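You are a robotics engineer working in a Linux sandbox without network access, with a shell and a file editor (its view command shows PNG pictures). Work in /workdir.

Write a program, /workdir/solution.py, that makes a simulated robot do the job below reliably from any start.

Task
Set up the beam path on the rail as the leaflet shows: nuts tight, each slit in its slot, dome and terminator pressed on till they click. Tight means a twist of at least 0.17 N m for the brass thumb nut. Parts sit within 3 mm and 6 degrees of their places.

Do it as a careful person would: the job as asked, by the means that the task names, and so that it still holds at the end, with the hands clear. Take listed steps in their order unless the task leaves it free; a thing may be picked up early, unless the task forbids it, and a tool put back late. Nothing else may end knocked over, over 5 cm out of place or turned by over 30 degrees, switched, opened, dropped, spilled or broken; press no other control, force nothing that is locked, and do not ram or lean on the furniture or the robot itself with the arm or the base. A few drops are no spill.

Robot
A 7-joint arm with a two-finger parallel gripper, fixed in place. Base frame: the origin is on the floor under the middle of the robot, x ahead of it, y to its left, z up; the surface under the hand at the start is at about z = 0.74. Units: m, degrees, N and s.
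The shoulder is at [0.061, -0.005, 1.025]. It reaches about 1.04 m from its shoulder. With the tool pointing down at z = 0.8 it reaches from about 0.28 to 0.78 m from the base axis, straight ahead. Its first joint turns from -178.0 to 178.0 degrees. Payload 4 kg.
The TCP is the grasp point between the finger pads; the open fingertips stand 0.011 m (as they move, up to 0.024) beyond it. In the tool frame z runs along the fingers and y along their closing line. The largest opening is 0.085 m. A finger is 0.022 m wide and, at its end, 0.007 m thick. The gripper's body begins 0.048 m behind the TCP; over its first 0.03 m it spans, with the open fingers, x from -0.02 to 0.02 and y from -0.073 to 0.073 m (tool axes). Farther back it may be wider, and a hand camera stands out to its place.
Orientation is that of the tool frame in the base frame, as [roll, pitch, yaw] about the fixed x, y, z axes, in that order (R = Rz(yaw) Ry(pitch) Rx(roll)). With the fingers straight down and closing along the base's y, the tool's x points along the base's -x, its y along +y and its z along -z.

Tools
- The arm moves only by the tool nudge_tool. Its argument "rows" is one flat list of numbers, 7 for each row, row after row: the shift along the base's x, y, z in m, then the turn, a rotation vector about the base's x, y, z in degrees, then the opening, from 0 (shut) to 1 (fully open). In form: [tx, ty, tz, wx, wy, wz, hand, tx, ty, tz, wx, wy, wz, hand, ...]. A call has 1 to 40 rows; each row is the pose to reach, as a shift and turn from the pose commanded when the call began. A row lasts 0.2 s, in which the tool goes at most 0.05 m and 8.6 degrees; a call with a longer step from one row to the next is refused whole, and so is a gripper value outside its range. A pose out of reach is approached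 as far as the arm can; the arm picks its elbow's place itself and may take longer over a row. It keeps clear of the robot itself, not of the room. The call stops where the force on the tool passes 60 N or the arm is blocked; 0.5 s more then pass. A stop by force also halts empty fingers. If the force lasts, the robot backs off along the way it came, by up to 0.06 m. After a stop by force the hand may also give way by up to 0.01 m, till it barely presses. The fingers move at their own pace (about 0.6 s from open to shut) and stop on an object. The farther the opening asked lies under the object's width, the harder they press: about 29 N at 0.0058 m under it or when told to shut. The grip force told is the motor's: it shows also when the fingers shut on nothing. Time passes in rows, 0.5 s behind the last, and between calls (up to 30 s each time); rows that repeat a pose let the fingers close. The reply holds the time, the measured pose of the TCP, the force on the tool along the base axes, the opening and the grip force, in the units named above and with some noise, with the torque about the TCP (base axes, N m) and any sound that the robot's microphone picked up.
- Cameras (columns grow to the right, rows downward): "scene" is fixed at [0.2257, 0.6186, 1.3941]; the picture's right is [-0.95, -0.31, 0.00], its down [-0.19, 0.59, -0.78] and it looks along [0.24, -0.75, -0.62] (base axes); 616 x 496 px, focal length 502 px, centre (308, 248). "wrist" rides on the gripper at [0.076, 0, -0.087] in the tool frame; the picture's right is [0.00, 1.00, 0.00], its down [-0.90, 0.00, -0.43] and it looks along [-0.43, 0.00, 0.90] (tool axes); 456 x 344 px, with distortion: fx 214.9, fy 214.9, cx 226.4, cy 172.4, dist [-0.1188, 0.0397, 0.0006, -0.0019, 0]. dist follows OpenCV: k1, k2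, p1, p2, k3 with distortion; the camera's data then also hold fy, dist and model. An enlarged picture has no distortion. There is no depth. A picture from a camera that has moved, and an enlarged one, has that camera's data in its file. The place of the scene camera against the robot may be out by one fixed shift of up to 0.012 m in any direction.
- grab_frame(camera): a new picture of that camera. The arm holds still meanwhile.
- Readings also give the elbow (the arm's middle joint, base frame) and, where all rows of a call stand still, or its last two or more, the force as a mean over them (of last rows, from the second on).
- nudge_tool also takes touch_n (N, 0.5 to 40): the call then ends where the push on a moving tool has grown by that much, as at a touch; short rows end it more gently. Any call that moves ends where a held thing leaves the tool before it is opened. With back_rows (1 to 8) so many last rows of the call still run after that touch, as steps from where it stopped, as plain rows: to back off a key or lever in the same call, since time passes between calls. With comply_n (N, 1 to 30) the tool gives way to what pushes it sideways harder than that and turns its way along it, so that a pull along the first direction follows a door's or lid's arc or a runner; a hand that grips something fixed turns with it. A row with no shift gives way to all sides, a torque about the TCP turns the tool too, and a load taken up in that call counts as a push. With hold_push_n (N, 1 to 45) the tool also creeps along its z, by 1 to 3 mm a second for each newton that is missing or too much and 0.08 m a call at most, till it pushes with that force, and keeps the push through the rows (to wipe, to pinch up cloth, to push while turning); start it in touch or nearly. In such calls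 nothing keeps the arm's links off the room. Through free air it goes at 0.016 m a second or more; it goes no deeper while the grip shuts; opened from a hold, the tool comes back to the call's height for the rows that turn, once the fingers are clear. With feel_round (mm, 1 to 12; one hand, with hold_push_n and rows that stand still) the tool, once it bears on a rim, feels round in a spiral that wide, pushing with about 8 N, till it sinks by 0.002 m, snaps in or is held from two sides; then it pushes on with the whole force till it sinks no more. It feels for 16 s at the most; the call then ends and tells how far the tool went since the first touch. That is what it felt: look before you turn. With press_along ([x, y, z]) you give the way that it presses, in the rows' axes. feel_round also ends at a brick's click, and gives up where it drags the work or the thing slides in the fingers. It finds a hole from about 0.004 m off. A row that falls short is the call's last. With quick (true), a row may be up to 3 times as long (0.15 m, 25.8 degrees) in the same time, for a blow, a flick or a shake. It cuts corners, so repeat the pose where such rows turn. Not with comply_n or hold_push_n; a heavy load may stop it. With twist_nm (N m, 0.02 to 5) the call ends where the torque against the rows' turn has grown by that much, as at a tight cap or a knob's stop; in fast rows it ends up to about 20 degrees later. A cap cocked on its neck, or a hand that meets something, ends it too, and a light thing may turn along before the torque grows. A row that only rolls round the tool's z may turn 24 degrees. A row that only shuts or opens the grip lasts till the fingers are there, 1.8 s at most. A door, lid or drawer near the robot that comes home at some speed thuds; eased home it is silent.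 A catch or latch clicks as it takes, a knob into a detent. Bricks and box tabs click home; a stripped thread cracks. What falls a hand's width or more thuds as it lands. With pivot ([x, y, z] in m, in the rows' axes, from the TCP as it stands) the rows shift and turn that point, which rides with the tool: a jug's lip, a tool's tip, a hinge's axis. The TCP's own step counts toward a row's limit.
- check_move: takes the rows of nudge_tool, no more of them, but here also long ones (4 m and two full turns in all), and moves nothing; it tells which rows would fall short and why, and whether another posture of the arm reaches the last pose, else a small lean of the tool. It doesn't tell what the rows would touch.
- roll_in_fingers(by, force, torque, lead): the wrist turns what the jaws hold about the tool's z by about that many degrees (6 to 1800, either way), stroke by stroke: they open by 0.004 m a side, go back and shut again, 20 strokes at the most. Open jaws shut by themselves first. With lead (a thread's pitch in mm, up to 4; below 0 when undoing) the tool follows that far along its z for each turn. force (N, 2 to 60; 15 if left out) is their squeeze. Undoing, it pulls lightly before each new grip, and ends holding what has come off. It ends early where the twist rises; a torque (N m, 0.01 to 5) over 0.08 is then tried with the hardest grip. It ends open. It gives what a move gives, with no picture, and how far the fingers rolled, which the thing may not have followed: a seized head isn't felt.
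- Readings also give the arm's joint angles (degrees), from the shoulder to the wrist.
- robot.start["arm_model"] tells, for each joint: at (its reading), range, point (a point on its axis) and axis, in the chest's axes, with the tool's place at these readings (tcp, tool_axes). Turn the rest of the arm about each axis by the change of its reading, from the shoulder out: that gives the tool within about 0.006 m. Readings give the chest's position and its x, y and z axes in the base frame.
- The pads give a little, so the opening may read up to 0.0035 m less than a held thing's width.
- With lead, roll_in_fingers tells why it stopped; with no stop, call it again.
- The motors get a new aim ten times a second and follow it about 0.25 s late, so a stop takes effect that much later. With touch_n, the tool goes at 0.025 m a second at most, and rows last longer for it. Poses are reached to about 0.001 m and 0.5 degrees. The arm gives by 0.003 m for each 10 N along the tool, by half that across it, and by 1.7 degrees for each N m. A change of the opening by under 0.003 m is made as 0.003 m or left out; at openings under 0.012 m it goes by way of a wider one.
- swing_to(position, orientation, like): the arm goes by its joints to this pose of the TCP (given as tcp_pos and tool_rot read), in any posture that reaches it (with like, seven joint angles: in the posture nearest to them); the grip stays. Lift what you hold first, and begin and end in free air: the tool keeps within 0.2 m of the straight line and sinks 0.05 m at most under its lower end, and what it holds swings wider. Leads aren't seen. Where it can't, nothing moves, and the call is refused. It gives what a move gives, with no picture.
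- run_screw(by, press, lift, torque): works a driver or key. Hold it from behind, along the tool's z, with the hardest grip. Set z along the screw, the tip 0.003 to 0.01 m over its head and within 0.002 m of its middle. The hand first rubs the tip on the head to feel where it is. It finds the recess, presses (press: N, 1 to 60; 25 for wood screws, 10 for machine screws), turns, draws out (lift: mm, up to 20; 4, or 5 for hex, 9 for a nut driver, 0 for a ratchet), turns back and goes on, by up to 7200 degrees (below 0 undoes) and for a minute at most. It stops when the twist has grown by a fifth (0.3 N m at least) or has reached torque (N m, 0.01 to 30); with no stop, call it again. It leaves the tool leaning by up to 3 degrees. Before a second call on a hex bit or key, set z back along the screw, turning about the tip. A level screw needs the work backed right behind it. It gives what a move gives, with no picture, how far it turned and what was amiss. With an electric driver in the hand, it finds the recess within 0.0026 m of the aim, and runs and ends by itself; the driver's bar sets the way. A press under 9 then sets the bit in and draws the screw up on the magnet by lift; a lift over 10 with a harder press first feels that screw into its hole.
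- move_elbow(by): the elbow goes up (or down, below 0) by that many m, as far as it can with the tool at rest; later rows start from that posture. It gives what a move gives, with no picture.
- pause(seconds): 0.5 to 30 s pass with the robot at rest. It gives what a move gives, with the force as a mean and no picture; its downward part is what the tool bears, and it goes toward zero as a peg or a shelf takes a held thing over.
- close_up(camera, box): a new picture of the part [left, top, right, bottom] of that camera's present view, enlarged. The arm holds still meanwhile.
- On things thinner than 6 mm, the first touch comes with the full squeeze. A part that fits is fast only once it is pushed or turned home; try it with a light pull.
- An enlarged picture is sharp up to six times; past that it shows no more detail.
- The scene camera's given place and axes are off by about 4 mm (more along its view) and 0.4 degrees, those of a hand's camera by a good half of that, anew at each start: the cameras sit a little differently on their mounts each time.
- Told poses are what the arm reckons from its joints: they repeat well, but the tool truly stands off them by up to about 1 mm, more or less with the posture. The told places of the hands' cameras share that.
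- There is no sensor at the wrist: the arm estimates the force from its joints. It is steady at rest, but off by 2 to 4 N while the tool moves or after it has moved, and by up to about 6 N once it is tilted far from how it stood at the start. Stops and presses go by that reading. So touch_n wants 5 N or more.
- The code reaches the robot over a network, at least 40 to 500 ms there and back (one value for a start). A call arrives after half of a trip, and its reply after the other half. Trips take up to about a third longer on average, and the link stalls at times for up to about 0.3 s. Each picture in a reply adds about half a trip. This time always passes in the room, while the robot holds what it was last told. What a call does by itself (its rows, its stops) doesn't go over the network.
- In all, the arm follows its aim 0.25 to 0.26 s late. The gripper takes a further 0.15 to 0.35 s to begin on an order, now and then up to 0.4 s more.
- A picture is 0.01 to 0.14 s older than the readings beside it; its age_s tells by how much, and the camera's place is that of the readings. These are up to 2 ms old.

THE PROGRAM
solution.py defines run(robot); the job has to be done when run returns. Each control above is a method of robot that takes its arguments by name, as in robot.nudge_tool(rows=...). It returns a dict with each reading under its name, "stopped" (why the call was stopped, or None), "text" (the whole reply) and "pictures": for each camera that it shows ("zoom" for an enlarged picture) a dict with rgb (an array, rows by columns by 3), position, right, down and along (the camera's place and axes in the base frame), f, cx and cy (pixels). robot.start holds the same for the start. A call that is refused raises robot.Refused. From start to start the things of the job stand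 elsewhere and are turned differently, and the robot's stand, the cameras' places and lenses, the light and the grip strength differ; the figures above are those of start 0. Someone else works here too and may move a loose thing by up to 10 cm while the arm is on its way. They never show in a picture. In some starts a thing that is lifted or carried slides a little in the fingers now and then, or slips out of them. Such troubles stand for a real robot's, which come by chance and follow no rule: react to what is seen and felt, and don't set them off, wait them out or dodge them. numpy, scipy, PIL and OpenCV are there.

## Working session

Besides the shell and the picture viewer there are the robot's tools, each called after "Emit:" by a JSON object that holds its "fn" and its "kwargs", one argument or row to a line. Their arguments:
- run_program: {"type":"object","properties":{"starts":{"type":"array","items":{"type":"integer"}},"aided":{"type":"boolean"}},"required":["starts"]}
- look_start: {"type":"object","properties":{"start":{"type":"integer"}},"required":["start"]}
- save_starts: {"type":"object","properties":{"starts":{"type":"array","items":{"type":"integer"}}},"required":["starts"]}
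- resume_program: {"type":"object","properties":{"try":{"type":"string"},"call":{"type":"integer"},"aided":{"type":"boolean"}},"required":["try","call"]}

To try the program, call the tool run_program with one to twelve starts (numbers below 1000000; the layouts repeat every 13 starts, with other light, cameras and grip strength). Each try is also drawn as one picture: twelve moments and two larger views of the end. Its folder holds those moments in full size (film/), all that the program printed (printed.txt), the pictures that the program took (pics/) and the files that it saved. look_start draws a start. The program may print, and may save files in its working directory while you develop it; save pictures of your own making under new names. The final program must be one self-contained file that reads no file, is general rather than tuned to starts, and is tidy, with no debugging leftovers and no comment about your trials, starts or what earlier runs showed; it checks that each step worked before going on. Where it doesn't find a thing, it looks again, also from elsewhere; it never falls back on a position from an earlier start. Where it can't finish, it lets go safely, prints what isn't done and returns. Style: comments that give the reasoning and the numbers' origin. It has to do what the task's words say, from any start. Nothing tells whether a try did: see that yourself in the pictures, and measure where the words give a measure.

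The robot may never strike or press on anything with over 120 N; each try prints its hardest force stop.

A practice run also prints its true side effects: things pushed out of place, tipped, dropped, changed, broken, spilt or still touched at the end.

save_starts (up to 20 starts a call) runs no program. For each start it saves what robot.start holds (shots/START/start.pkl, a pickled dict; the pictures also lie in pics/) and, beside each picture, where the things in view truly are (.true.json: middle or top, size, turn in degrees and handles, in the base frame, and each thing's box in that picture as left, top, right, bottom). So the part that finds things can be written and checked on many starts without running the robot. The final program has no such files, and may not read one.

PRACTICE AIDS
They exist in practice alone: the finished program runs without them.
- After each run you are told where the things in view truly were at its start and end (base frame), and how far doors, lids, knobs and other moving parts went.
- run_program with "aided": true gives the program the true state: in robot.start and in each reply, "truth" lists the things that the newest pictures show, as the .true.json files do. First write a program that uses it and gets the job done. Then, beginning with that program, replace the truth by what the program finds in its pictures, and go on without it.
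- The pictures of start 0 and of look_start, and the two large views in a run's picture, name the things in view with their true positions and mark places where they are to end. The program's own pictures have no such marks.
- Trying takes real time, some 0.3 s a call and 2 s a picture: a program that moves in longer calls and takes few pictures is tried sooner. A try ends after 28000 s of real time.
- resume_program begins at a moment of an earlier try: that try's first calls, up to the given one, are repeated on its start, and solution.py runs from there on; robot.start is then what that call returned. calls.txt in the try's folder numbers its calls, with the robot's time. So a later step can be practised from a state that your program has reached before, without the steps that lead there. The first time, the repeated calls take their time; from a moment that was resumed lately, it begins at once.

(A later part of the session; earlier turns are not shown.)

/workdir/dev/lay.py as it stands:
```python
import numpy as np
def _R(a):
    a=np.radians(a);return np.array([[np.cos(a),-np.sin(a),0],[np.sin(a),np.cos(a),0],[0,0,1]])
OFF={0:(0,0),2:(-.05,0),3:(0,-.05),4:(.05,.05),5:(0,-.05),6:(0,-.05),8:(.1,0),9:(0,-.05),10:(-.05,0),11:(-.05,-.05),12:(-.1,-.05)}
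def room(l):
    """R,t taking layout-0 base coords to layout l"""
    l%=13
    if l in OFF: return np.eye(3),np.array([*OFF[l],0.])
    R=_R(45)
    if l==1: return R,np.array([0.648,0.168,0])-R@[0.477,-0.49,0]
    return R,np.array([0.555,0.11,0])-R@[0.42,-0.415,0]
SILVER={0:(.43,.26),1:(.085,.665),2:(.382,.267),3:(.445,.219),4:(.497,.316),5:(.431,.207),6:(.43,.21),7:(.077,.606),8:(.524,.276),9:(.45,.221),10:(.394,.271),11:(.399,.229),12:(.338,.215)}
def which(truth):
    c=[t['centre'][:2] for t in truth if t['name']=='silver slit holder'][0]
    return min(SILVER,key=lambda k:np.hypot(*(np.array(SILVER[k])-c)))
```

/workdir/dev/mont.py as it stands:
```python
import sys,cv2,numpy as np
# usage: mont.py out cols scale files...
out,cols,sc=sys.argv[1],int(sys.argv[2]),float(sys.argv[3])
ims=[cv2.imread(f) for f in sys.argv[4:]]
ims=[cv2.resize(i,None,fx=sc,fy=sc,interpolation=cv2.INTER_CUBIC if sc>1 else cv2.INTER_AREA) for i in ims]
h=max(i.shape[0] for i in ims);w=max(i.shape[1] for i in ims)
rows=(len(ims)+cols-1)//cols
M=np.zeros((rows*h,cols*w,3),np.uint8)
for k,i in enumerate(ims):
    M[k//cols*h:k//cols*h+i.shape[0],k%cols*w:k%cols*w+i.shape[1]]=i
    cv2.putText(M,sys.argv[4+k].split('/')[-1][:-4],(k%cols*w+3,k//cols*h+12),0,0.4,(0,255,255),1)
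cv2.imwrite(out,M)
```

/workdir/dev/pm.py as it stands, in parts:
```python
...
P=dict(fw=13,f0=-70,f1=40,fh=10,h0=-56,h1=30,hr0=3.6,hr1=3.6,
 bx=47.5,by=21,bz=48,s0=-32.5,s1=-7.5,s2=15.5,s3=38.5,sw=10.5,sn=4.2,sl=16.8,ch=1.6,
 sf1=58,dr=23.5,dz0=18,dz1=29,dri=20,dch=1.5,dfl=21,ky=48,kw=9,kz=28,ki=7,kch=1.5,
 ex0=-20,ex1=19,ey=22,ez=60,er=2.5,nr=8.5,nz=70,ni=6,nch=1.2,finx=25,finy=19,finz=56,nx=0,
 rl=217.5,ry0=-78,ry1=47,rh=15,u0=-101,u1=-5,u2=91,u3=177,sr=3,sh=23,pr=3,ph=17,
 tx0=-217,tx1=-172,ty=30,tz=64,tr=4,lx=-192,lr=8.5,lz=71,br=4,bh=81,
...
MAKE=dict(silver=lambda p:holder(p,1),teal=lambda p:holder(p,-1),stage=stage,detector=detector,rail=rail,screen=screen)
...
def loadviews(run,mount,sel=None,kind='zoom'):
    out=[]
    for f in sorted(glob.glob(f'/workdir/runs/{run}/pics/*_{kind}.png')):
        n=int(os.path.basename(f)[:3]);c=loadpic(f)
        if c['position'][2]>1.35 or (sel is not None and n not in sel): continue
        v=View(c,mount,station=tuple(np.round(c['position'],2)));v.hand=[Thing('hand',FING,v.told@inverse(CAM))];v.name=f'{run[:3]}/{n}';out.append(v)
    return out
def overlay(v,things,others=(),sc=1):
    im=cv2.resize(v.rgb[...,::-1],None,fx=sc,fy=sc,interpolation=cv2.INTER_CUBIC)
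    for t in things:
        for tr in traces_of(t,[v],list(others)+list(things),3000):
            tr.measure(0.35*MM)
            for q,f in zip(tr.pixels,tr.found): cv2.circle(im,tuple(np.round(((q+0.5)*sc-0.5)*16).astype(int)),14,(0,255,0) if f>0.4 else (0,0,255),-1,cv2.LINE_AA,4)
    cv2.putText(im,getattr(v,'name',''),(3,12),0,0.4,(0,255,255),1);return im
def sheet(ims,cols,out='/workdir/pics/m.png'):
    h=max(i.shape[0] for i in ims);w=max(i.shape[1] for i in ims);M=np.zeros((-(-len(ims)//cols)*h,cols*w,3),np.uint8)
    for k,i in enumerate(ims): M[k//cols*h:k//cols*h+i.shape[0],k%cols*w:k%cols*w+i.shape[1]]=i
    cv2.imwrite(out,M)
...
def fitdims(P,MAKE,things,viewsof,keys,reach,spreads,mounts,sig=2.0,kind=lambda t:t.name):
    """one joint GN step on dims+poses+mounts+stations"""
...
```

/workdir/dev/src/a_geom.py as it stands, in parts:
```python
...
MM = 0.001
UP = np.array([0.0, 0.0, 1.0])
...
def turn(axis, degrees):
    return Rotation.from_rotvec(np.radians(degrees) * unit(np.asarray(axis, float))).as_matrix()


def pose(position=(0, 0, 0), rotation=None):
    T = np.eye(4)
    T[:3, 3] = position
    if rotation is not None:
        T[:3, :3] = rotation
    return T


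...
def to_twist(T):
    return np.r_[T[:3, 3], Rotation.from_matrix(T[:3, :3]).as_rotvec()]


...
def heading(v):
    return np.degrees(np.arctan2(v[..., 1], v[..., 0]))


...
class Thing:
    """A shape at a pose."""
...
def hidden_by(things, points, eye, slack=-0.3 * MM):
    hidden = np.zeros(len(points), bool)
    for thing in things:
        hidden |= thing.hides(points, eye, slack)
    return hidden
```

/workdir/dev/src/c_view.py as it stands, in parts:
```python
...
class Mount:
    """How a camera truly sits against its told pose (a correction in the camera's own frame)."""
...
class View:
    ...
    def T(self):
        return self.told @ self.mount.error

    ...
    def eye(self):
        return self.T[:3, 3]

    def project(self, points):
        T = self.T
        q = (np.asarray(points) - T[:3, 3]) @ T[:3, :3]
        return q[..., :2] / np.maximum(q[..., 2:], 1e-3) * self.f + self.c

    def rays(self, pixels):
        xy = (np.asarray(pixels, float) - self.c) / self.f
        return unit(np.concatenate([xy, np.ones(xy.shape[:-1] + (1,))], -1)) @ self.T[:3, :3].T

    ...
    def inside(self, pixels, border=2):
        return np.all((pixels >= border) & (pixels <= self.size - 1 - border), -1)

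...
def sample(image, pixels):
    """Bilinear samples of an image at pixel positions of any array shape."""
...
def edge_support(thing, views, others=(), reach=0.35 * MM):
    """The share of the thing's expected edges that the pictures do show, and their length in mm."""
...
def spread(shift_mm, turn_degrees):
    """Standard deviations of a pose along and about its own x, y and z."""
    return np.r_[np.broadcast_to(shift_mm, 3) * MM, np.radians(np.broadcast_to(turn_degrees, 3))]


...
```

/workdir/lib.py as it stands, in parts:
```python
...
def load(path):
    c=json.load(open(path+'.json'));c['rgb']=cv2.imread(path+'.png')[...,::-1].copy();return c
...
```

View /workdir/start0/pics/000_scene.png

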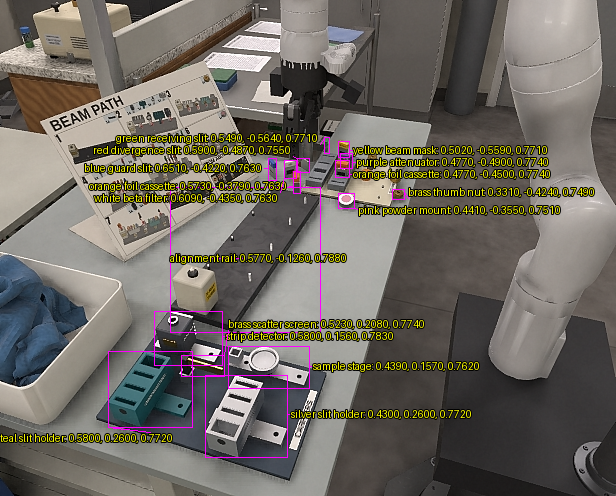

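```bash
cd /workdir; p=runs/004_start0/pics; python dev/mont.py pics/m.png 4 1 $p/034_zoom.png $p/035_zoom.png $p/036_zoom.png $p/040_zoom.png $p/041_zoom.png $p/042_zoom.png $p/045_zoom.png $p/046_zoom.png $p/047_zoom.png $p/051_zoom.png $p/052_zoom.png $p/053_zoom.png; ls runs/004_start0; cat runs/004_start0/pics/034_zoom.json; cat runs/004_start0/pics/033_wrist.json
```

```text
calls.txt
film
film.png
pics
printed.txt
solution.py
{"position": [0.6024, 0.0213, 1.0148], "right": [0.9846, -0.1746, -0.0004], "down": [-0.151, -0.8523, 0.5009], "along": [-0.0878, -0.4931, -0.8655], "f": 542.8, "cx": 286.9, "cy": 489.2, "age_s": 0.026}{"position": [0.6025, 0.0212, 1.0148], "right": [0.9846, -0.1746, -0.0005], "down": [-0.151, -0.8524, 0.5008], "along": [-0.0879, -0.493, -0.8656], "f": 214.9, "cx": 226.4, "cy": 172.4, "fy": 214.9, "dist": [-0.1188, 0.0397, 0.0006, -0.0019, 0], "model": "radial", "age_s": 0.026}
```

View /workdir/pics/m.png

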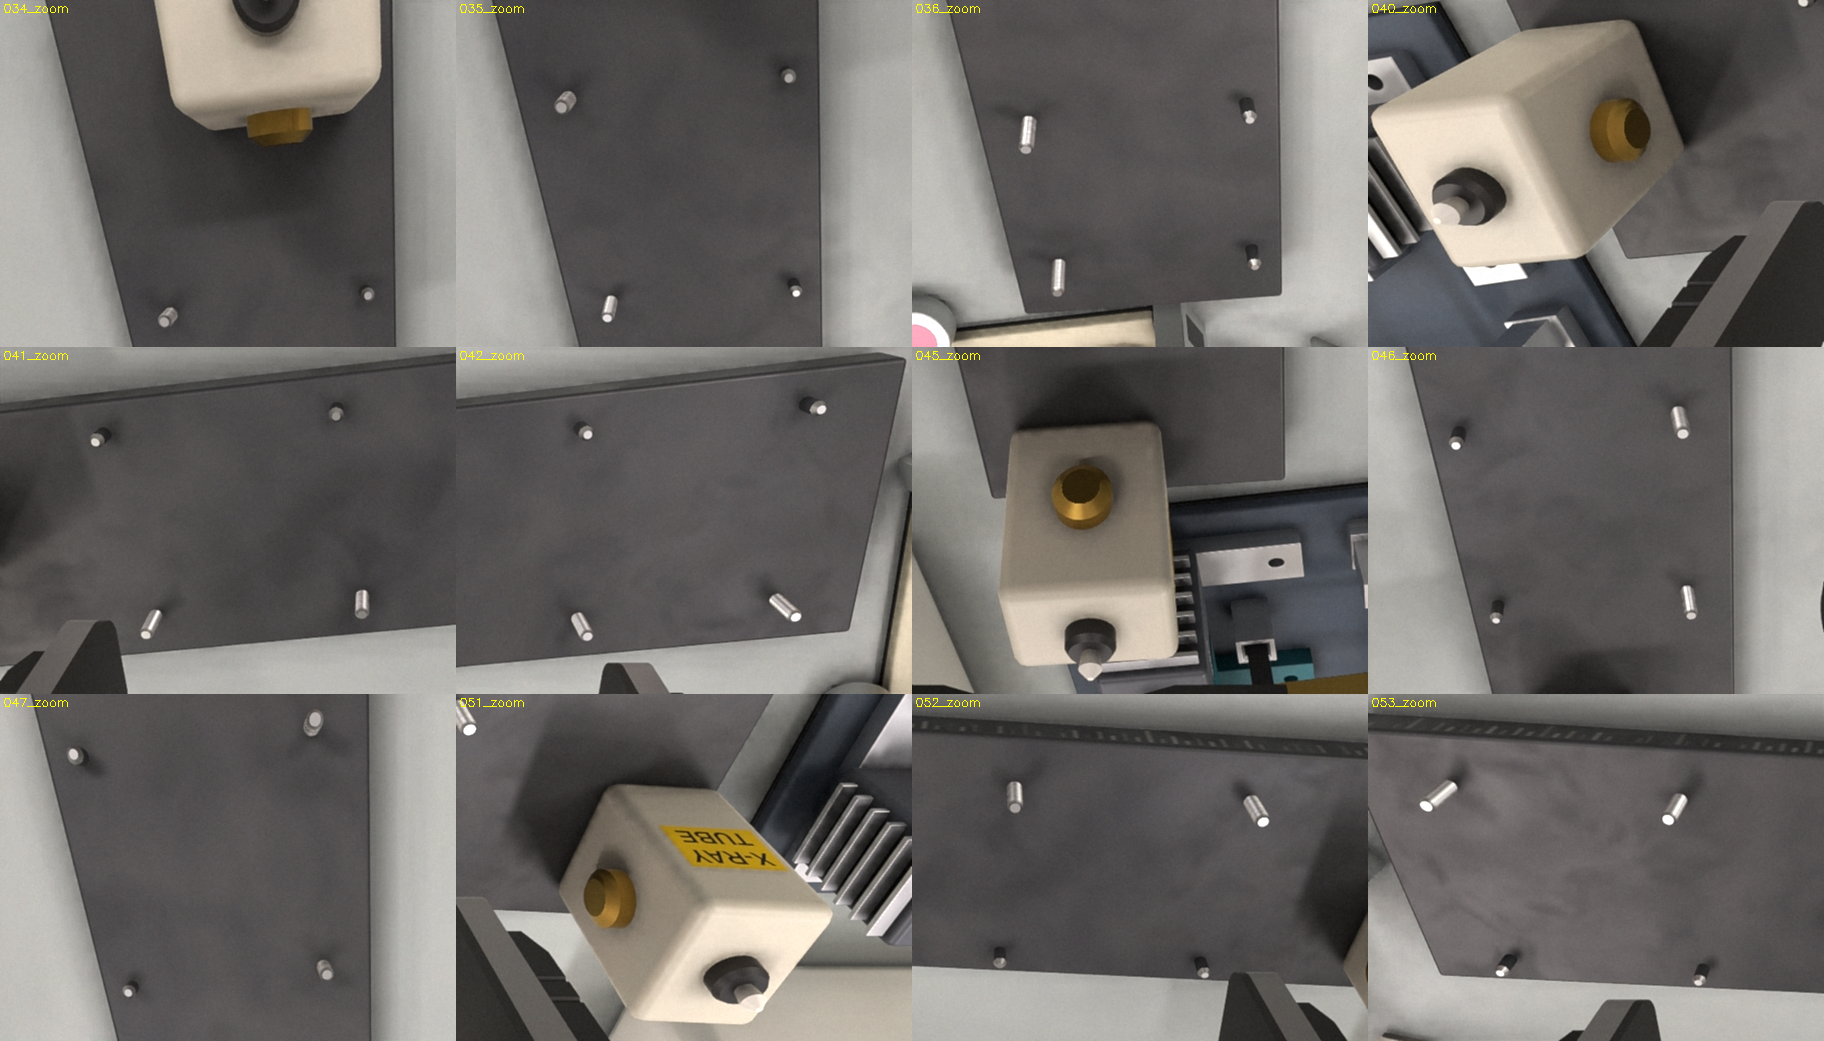

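```bash
cd /workdir; ls runs/007_start9/pics | grep zoom.png | tr '\n' ' '; python dev/mont.py pics/m.png 6 0.67 runs/007_start9/pics/*zoom.png; python dev/mont.py pics/m2.png 6 0.67 runs/007_start6/pics/*zoom.png
```

```text
004_zoom.png 005_zoom.png 006_zoom.png 007_zoom.png 011_zoom.png 012_zoom.png 013_zoom.png 014_zoom.png 017_zoom.png 018_zoom.png 019_zoom.png 020_zoom.png 024_zoom.png 025_zoom.png 026_zoom.png 
```

View /workdir/pics/m.png

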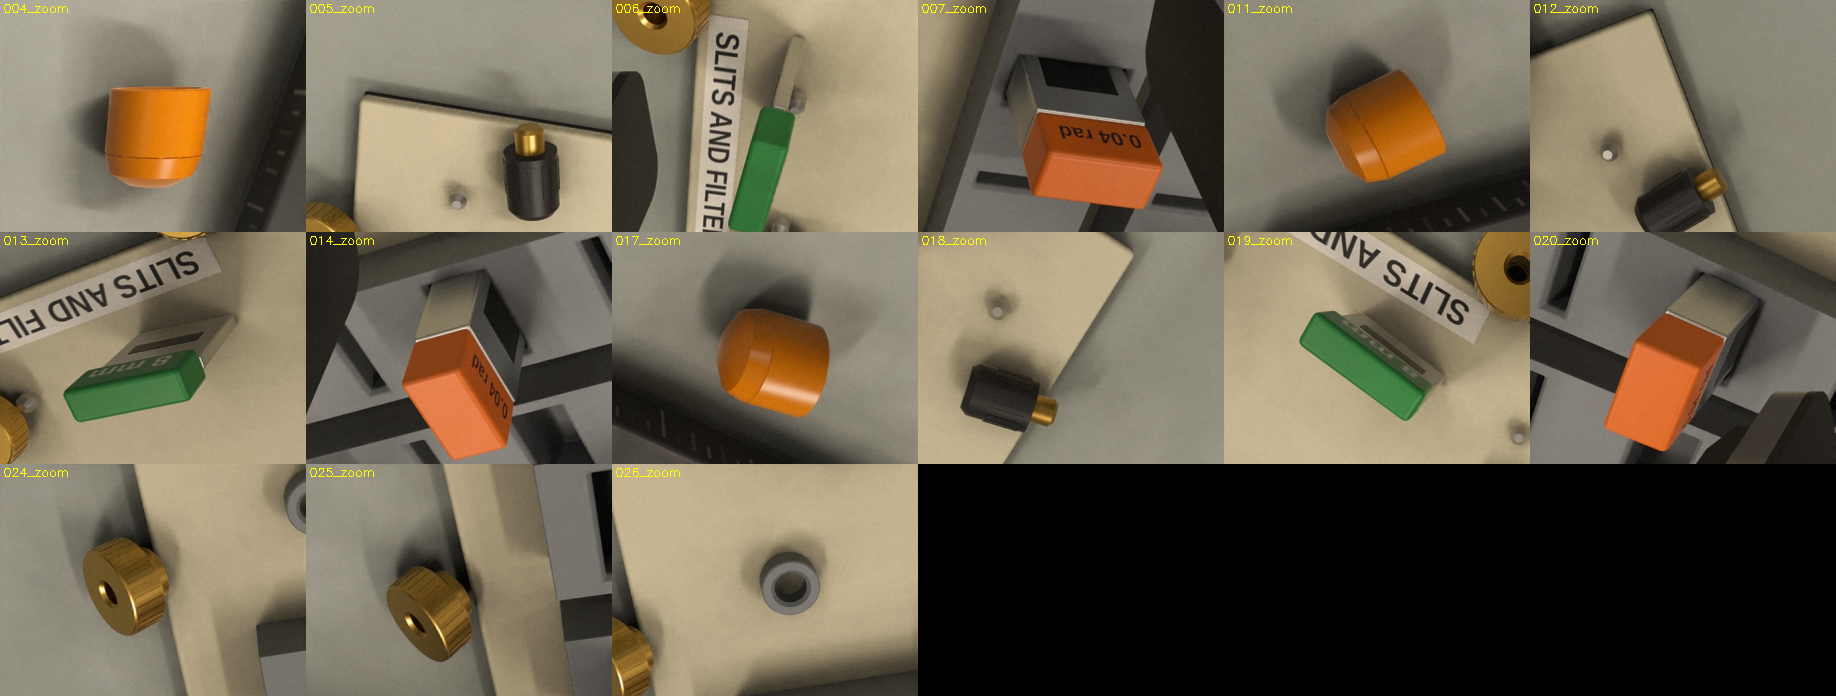

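View /workdir/pics/m2.png

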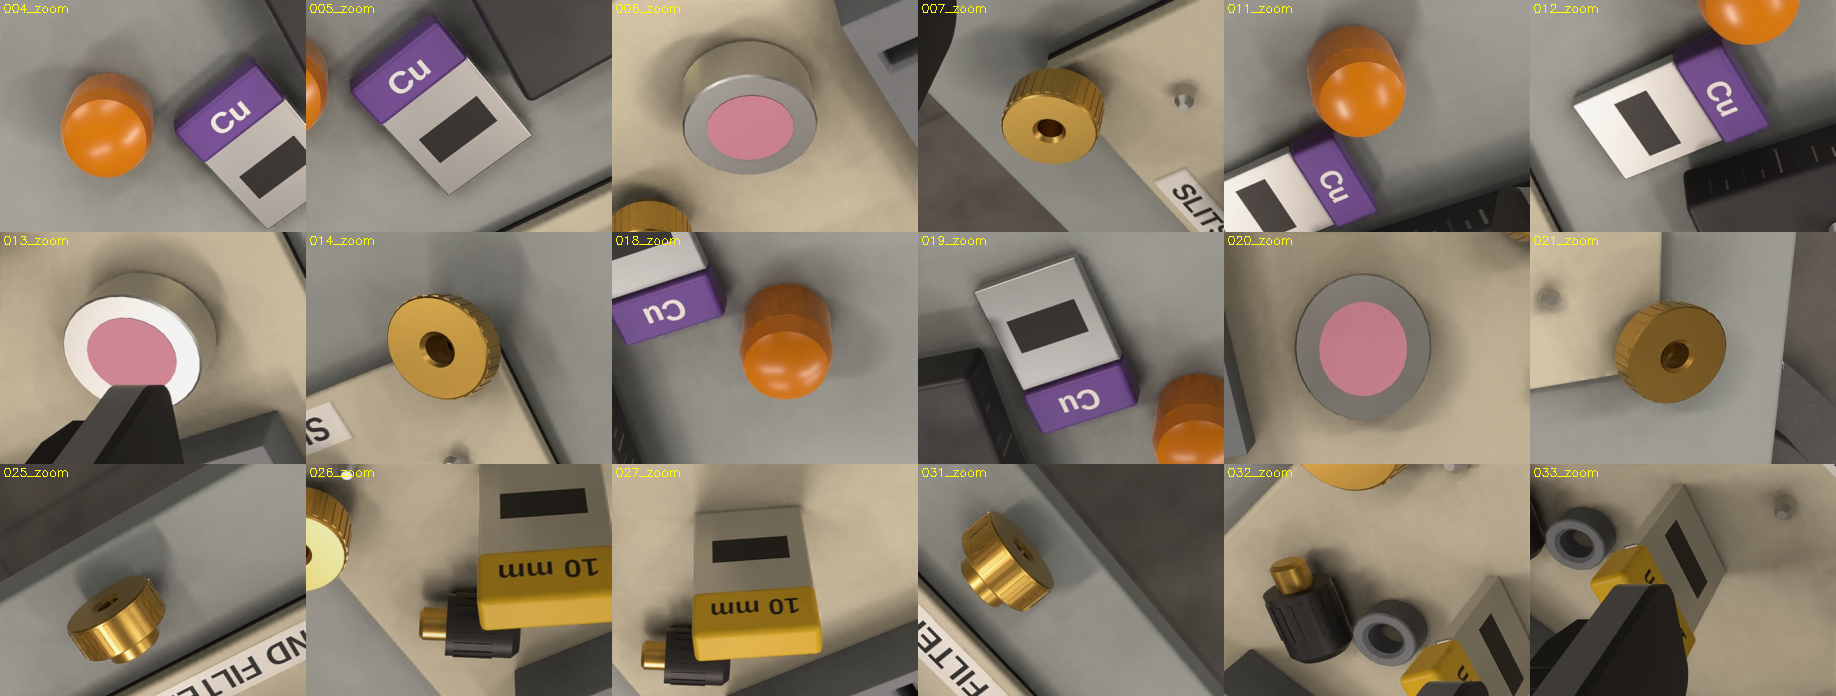

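```bash
cd /workdir/dev; export OMP_NUM_THREADS=1 OPENBLAS_NUM_THREADS=1; ls -ld --time-style=full-iso ../runs/006_*/calls.txt | awk '{print $7,$9}'; cat > t2.py <<'E'
from pm import *
import pickle,time
np.set_printoptions(precision=2,suppress=True)
m=Mount(2.3*MM,0.25)
P,Ts,m.error=pickle.load(open('t1c.pkl','rb'))
V=loadviews('004_start0',m,range(0,54))+loadviews('007_start0',m,range(0,21))
N={v.name:v for v in V}
# hand-picked correspondences (montage coordinates)
def px(n,u,v): return N[n],np.array([u%456,v%347],float)
C=dict(
 stud0=[px('004/34',165,319),px('004/35',562,106),px('004/41',147,632),px('004/47',325,972),px('004/52',1263,821)],
 stud1=[px('004/35',608,316),px('004/36',1026,149),px('004/41',361,611),px('004/47',315,719),px('004/52',1016,806)],
)
for z in (0,):
  for k,a in C.items():
    A=np.zeros((3,3));b=np.zeros(3)
    for v,p in a:
        d=v.rays(p);M=np.eye(3)-np.outer(d,d);A+=M;b+=M@v.eye
    X=np.linalg.solve(A,b);print(k,X*1000,[np.round(v.project(X)-p,1) for v,p in a])
for v in V: print(v.name,v.eye,round(v.f),end=' | ')
E
python t2.py
```

```text
00:00:00.000000000 ../runs/006_start10/calls.txt
00:00:00.000000000 ../runs/006_start11/calls.txt
00:00:00.000000000 ../runs/006_start12/calls.txt
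00:00:00.000000000 ../runs/006_start2/calls.txt
00:00:00.000000000 ../runs/006_start3/calls.txt
00:00:00.000000000 ../runs/006_start4/calls.txt
00:00:00.000000000 ../runs/006_start5/calls.txt
00:00:00.000000000 ../runs/006_start6/calls.txt
00:00:00.000000000 ../runs/006_start8/calls.txt
00:00:00.000000000 ../runs/006_start9/calls.txt
stud0 [535.28 -57.27 744.45] [array([17.4, 61.2]), array([19.7, 66.7]), array([ 93.8, -34.5]), array([ 16.3, 242.4]), array([-106.7,  -54.1])]
stud1 [ 535.09 -169.43  791.9 ] [array([ 18.8, 106. ]), array([-18.2, -62.1]), array([122.7,   8.4]), array([ 15.4, 366.1]), array([-141.7,   20.3])]
004/3 [0.37 0.21 1.01] 638 | 004/4 [0.37 0.21 1.01] 726 | 004/5 [0.37 0.21 1.01] 830 | 004/6 [0.37 0.21 1.01] 810 | 004/7 [0.37 0.21 1.01] 1334 | 004/11 [0.48 0.05 0.99] 792 | 004/12 [0.48 0.05 0.99] 715 | 004/13 [0.48 0.05 0.99] 835 | 004/14 [0.48 0.05 0.99] 649 | 004/15 [0.48 0.05 0.99] 1305 | 004/18 [0.62 0.19 1.02] 829 | 004/19 [0.62 0.19 1.02] 902 | 004/20 [0.62 0.19 1.02] 668 | 004/21 [0.62 0.19 1.02] 615 | 004/22 [0.62 0.19 1.02] 1272 | 004/26 [0.54 0.37 0.99] 680 | 004/27 [0.54 0.37 0.99] 937 | 004/28 [0.54 0.37 0.99] 636 | 004/29 [0.54 0.37 0.99] 774 | 004/30 [0.54 0.37 0.99] 1301 | 004/34 [0.61 0.02 1.02] 543 | 004/35 [0.61 0.02 1.02] 606 | 004/36 [0.61 0.02 1.02] 840 | 004/40 [ 0.7  -0.15  1.03] 767 | 004/41 [ 0.7  -0.15  1.03] 686 | 004/42 [ 0.7  -0.15  1.03] 677 | 004/45 [ 0.55 -0.28  1.02] 962 | 004/46 [ 0.55 -0.28  1.02] 745 | 004/47 [ 0.55 -0.28  1.02] 547 | 004/51 [ 0.4  -0.12  1.  ] 759 | 004/52 [ 0.4  -0.12  1.  ] 682 | 004/53 [ 0.4  -0.12  1.  ] 687 | 007/3 [ 0.56 -0.02  0.99] 1014 | 007/4 [ 0.56 -0.02  0.99] 1336 | 007/5 [ 0.56 -0.02  0.99] 1646 | 007/6 [ 0.56 -0.02  0.99] 1552 | 007/10 [0.46 0.13 0.99] 1201 | 007/11 [0.46 0.13 0.99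] 1202 | 007/12 [0.46 0.13 0.99] 1224 | 007/13 [0.46 0.13 0.99] 1134 | 007/16 [0.57 0.24 0.99] 1284 | 007/18 [0.57 0.24 0.99] 1083 | 007/19 [0.57 0.24 0.99] 1162 | 007/20 [0.57 0.24 0.99] 1346 | 
```

```bash
cd /workdir/dev; export OMP_NUM_THREADS=1 OPENBLAS_NUM_THREADS=1; cat > t2.py <<'E'
from pm import *
import pickle,time
np.set_printoptions(precision=2,suppress=True)
m=Mount(2.3*MM,0.25)
P,Ts,m.error=pickle.load(open('t1c.pkl','rb'))
V=loadviews('004_start0',m,range(0,54))+loadviews('007_start0',m,range(0,21))
P.update(rh=19.5,tz=70,lz=77,bh=86,u3=181)
th=[Thing(n,MAKE[n](P),T) for n,T in zip('silver teal stage detector screen'.split(),Ts)]
c=np.array([.577,-.126,0.7597]);R=turn(UP,-94);rl=Thing('rail',MAKE['rail'](P),pose(c+R@[0,0.0175,0],R))
keys='ry0 ry1 rh u0 u1 u2 u3 sh ph tx0 tx1 ty tz lx lr lz br bh sr pr'.split()
for r in (3,2,2,1.5,1,1,.8,.6,.6,.5,.5,.4,.4):
    sd,stn=fitdims(P,MAKE,[rl],lambda t:V,keys,r,[spread((3,3,3),(.001,.001,2))],[m]) if 0 else fitdims(P,MAKE,[rl]+th,lambda t:V,keys,r,[spread((3,3,3),(.001,.001,2))]+[spread((3,3,1),(.001,.001,2))]*4+[spread(3,3)],[m])
print({k:round(P[k],1) for k in keys});print(to_twist(m.error)*[1e3,1e3,1e3,57,57,57]);print(stn.T*1000)
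for t in [rl]+th: print(t.name,t.centre*1000,heading(t.T[:3,0]),t.T[2,3],np.round(edge_support(t,V,th),2))
pickle.dump((P,[t.T for t in [rl]+th],m.error),open('t2.pkl','wb'))
N={v.name:v for v in V}
sheet([overlay(N['004/%d'%n],[rl],th) for n in (34,35,36,40,41,42,45,46,47,51,52,53)],4)
E
time python t2.py
```

```text
{'ry0': -80.0, 'ry1': 44.5, 'rh': 16.1, 'u0': -103.1, 'u1': -5.8, 'u2': 91.6, 'u3': 181.6, 'sh': 16.6, 'ph': 10.2, 'tx0': -216.2, 'tx1': -169.8, 'ty': 30.0, 'tz': 70.0, 'lx': -192.8, 'lr': 8.4, 'lz': 78.2, 'br': 4.0, 'bh': 85.6, 'sr': 2.5, 'pr': 2.9}
[ 2.24 -1.58 -3.91  0.05 -0.06  0.04]
[[ 0.05  0.13 -0.07 -0.08 -0.06  0.02 -0.07 -0.23  0.08  0.03  0.16  0.02]
 [ 0.32 -0.08  0.39 -0.21 -0.44  0.25 -0.29 -0.46 -0.13  0.34 -0.08  0.4 ]
 [-0.12  0.28 -0.16 -0.57  0.04  0.03 -0.11  0.2  -0.11  0.17  0.19  0.17]]
rail [ 576.41 -126.9   794.47] -93.76110161985731 0.7597336180614264 [   0.66 9590.41]
silver [428.84 260.81 771.6 ] -90.1438715207137 0.7476009702652222 [   0.53 5865.55]
teal [579.6  260.29 771.56] -90.04848310441307 0.7475638885041972 [   0.61 6752.87]
stage [437.23 157.01 762.53] -89.91718195636692 0.7478451003231588 [   0.61 6087.81]
detector [579.46 155.99 782.78] -90.07131032714699 0.7477775294492147 [   0.5  7078.66]
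screen [522.19 209.2  774.2 ] -89.79794001282467 0.7500592232979632 [   0.47 4464.49]
real	0m29.729s
user	0m28.168s
sys	0m1.398s
```

View /workdir/pics/m.png

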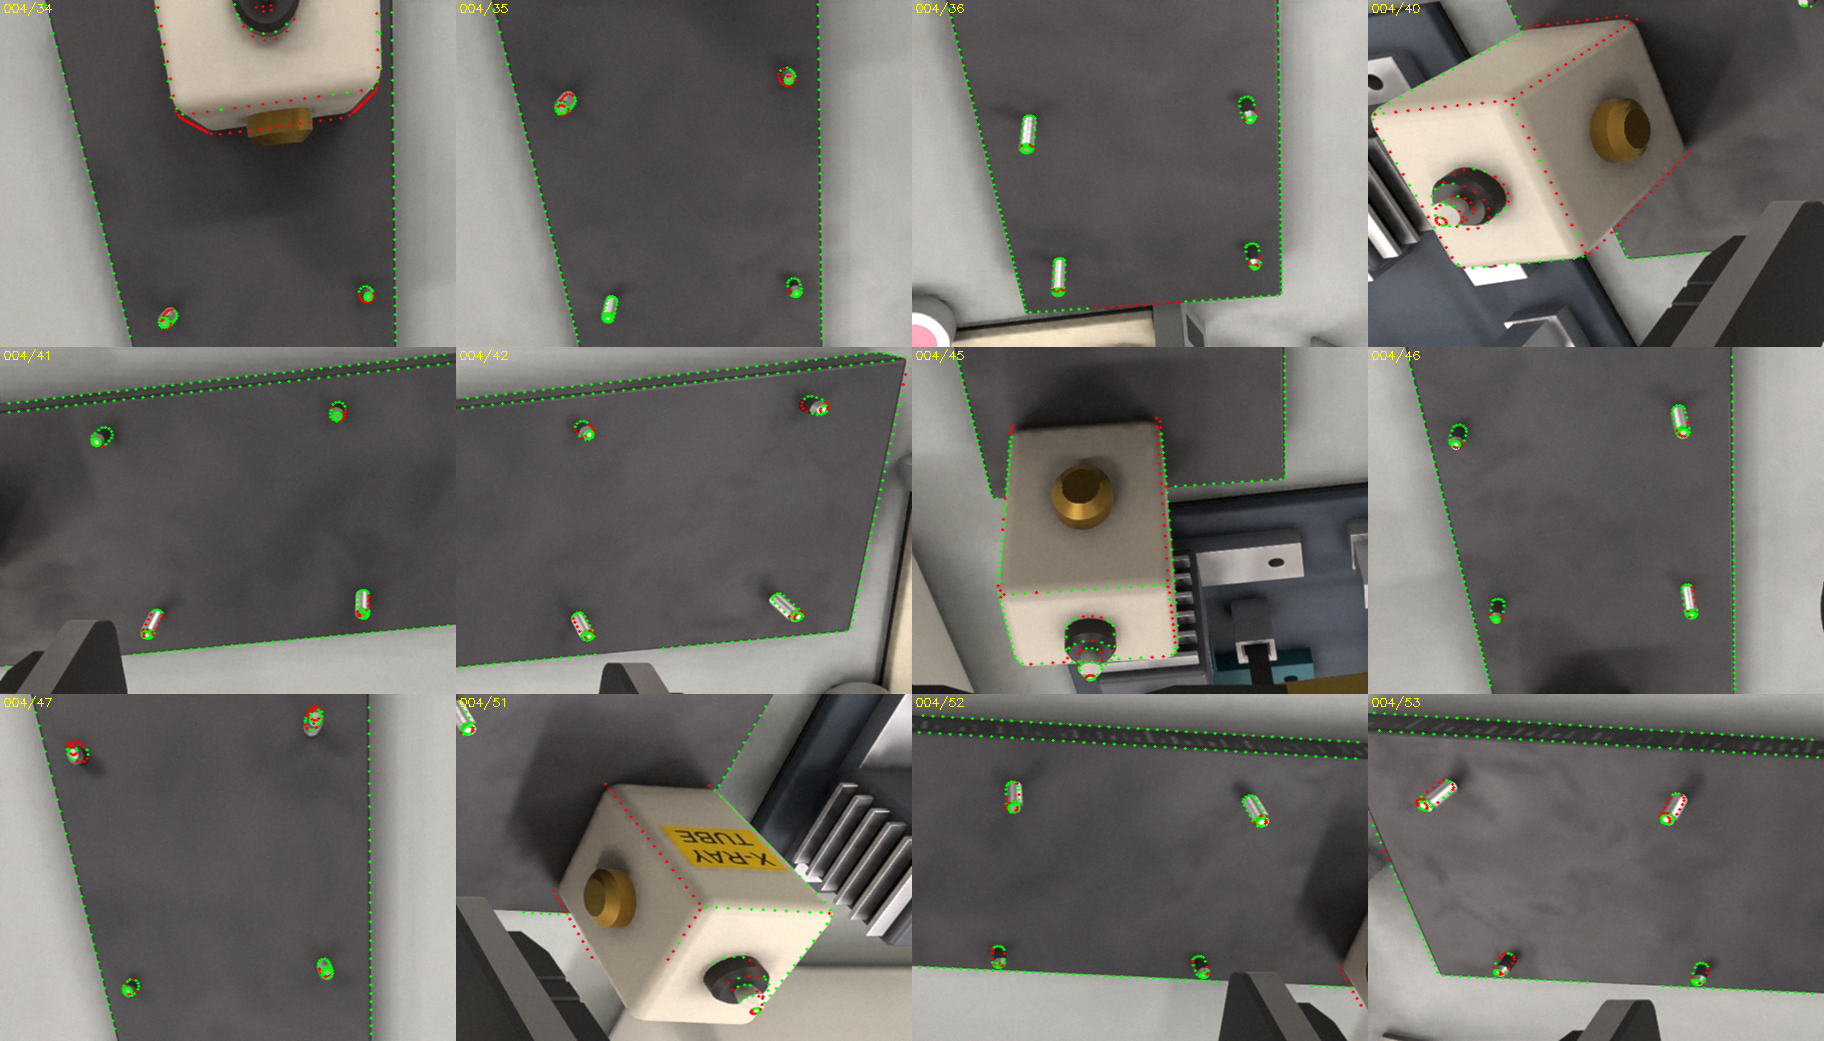

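Emit:
{"fn": "save_starts", "kwargs": {
  "starts": [13,14,15,16,17,18,19,20,21,22,23,24,25]
}}

```text
shots/13: start.pkl, pics/000_scene.true.json, pics/000_wrist.true.json
shots/14: start.pkl, pics/000_scene.true.json, pics/000_wrist.true.json
shots/15: start.pkl, pics/000_scene.true.json, pics/000_wrist.true.json
shots/16: start.pkl, pics/000_scene.true.json, pics/000_wrist.true.json
shots/17: start.pkl, pics/000_scene.true.json, pics/000_wrist.true.json
shots/18: start.pkl, pics/000_scene.true.json, pics/000_wrist.true.json
shots/19: start.pkl, pics/000_scene.true.json, pics/000_wrist.true.json
shots/20: start.pkl, pics/000_scene.true.json, pics/000_wrist.true.json
shots/21: start.pkl, pics/000_scene.true.json, pics/000_wrist.true.json
shots/22: start.pkl, pics/000_scene.true.json, pics/000_wrist.true.json
shots/23: start.pkl, pics/000_scene.true.json, pics/000_wrist.true.json
shots/24: start.pkl, pics/000_scene.true.json, pics/000_wrist.true.json
shots/25: start.pkl, pics/000_scene.true.json, pics/000_wrist.true.json
```

```bash
cd /workdir; python dev/mont.py pics/m.png 7 0.58 $(for i in $(seq 0 25); do echo shots/$i/pics/000_wrist.png; done)
```

```text
(no output)
```

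View /workdir/pics/m.png

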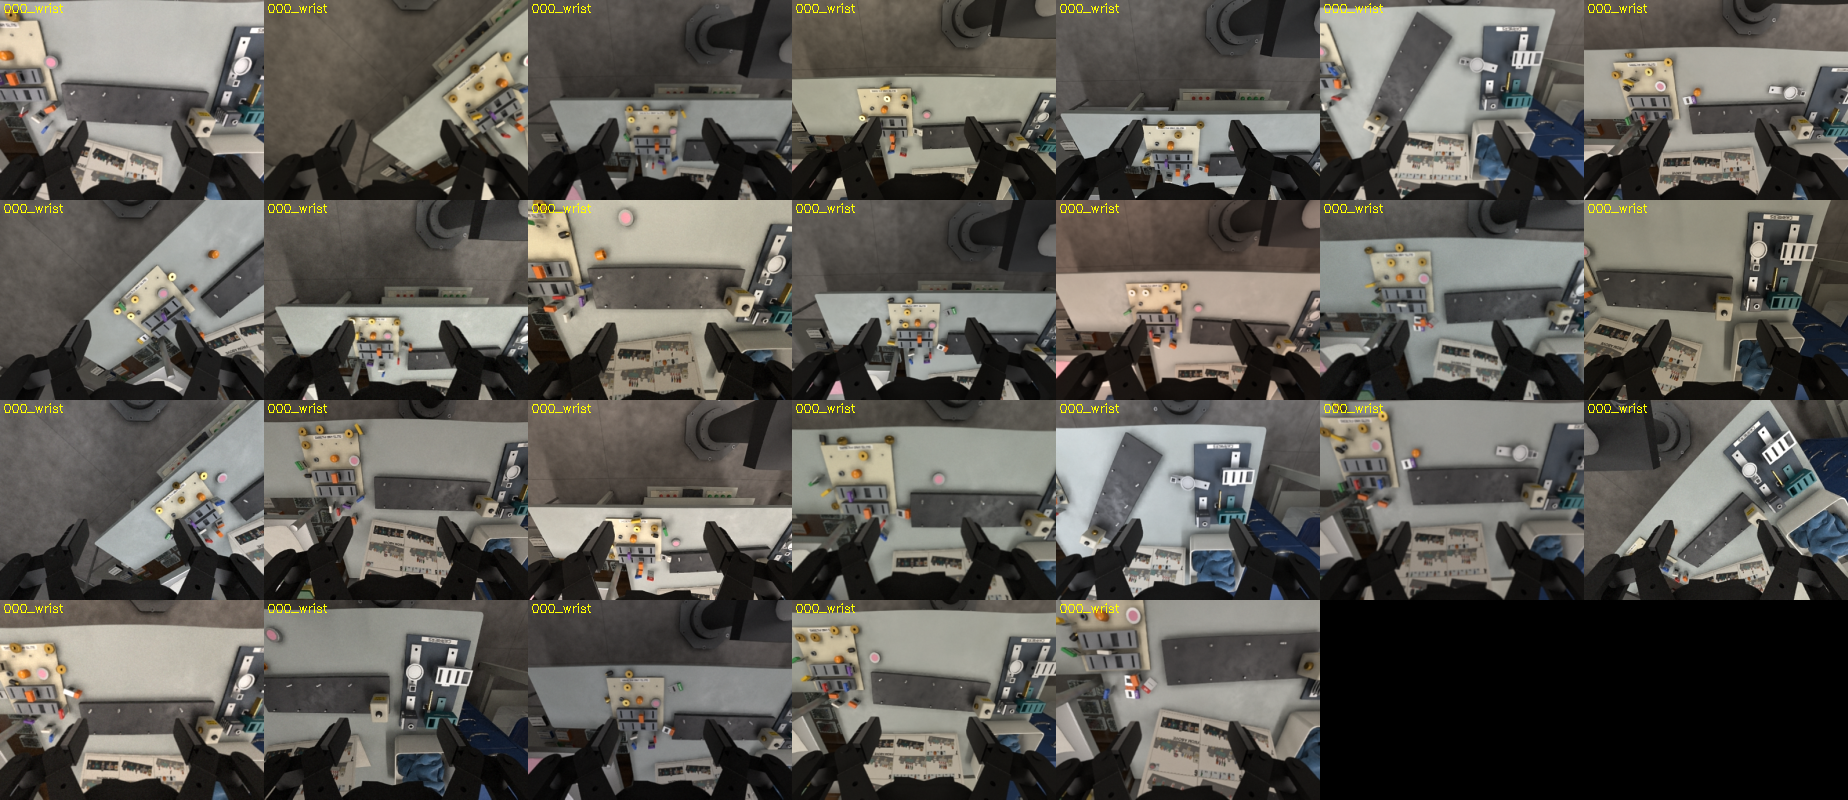

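```bash
cd /workdir/dev; export OMP_NUM_THREADS=1 OPENBLAS_NUM_THREADS=1; cat > t3.py <<'E'
from pm import *
from lay import *
RUN={l:('005' if l in(0,1,7) else '006')+'_start%d'%l for l in range(13)}
H=np.zeros((13,360,100));
for l in range(13):
    m=Mount(2.3*MM,.25);V=loadviews(RUN[l],m);W=loadviews(RUN[l],m,kind='wrist');R,t=room(l)
    g=np.array([[x,y,.74] for x in np.arange(.33,.5,.01) for y in np.arange(-.33,0.05,.01)])@R.T+t
    cs=[]
    for v in W[1:]:
        p=v.project(g);ok=v.inside(p,20)&~hidden_by(v.hand,g,v.eye)
        if ok.sum()>30: cs.append(np.median(sample(v.rgb,p[ok]),0))
    print(l,[c.astype(int).tolist() for c in cs])
    tb=np.median(cs,0)
    for v in V:
        im=cv2.GaussianBlur(v.rgb.astype(np.float32),(0,0),1)/tb*[0.6,0.62,0.61];h=cv2.cvtColor(im.astype(np.float32),cv2.COLOR_RGB2HSV).reshape(-1,3);h=h[h[:,2]>0.2]
        H[l]+=np.histogram2d((h[:,0]+60)%360,h[:,1],[360,100],[[0,360],[0,1]])[0]
im=np.log1p(np.minimum(H,300).sum(0)).T[::-1];im=cv2.applyColorMap((im/im.max()*255).astype(np.uint8),cv2.COLORMAP_JET);im=cv2.resize(im,None,fx=5,fy=5,interpolation=0)
for h in range(0,360,20): cv2.putText(im,str((h-60)%360),(h*5,490),0,.5,(255,255,255),1);cv2.line(im,(h*5,0),(h*5,500),(90,90,90))
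for s in range(1,10): cv2.line(im,(0,s*50),(1800,s*50),(90,90,90))
cv2.imwrite('../pics/m.png',im)
E
python t3.py
```

```text
0 [[192, 190, 184], [171, 170, 165], [189, 187, 182], [195, 194, 188], [196, 195, 189]]
1 [[156, 152, 139], [159, 158, 143], [159, 158, 143], [159, 159, 144], [151, 150, 136]]
2 [[141, 144, 139], [134, 137, 133], [141, 144, 141], [148, 152, 147], [148, 151, 147]]
3 [[171, 167, 152], [156, 155, 139], [174, 173, 155], [168, 168, 150], [165, 164, 147]]
4 [[155, 160, 158], [161, 165, 164], [171, 176, 175], [178, 184, 183], [151, 156, 154]]
5 [[189, 192, 186], [191, 194, 187], [142, 142, 139], [172, 174, 168], [166, 168, 162]]
6 [[168, 165, 154], [170, 167, 158], [184, 181, 172], [176, 173, 164], [155, 152, 144]]
7 [[153, 156, 153], [152, 155, 152], [171, 174, 172], [185, 189, 186], [169, 173, 170]]
8 [[185, 189, 178], [177, 180, 171], [181, 184, 176], [189, 193, 184], [189, 193, 184]]
9 [[194, 184, 166], [150, 144, 129], [176, 170, 154], [179, 174, 156], [178, 174, 157]]
10 [[133, 137, 134], [146, 151, 147], [147, 153, 149], [159, 164, 161], [171, 176, 172]]
11 [[184, 164, 152], [210, 190, 174], [197, 179, 164], [186, 169, 155], [206, 187, 172]]
12 [[163, 172, 169], [144, 151, 149], [134, 140, 138], [151, 158, 156], [144, 152, 149]]
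```

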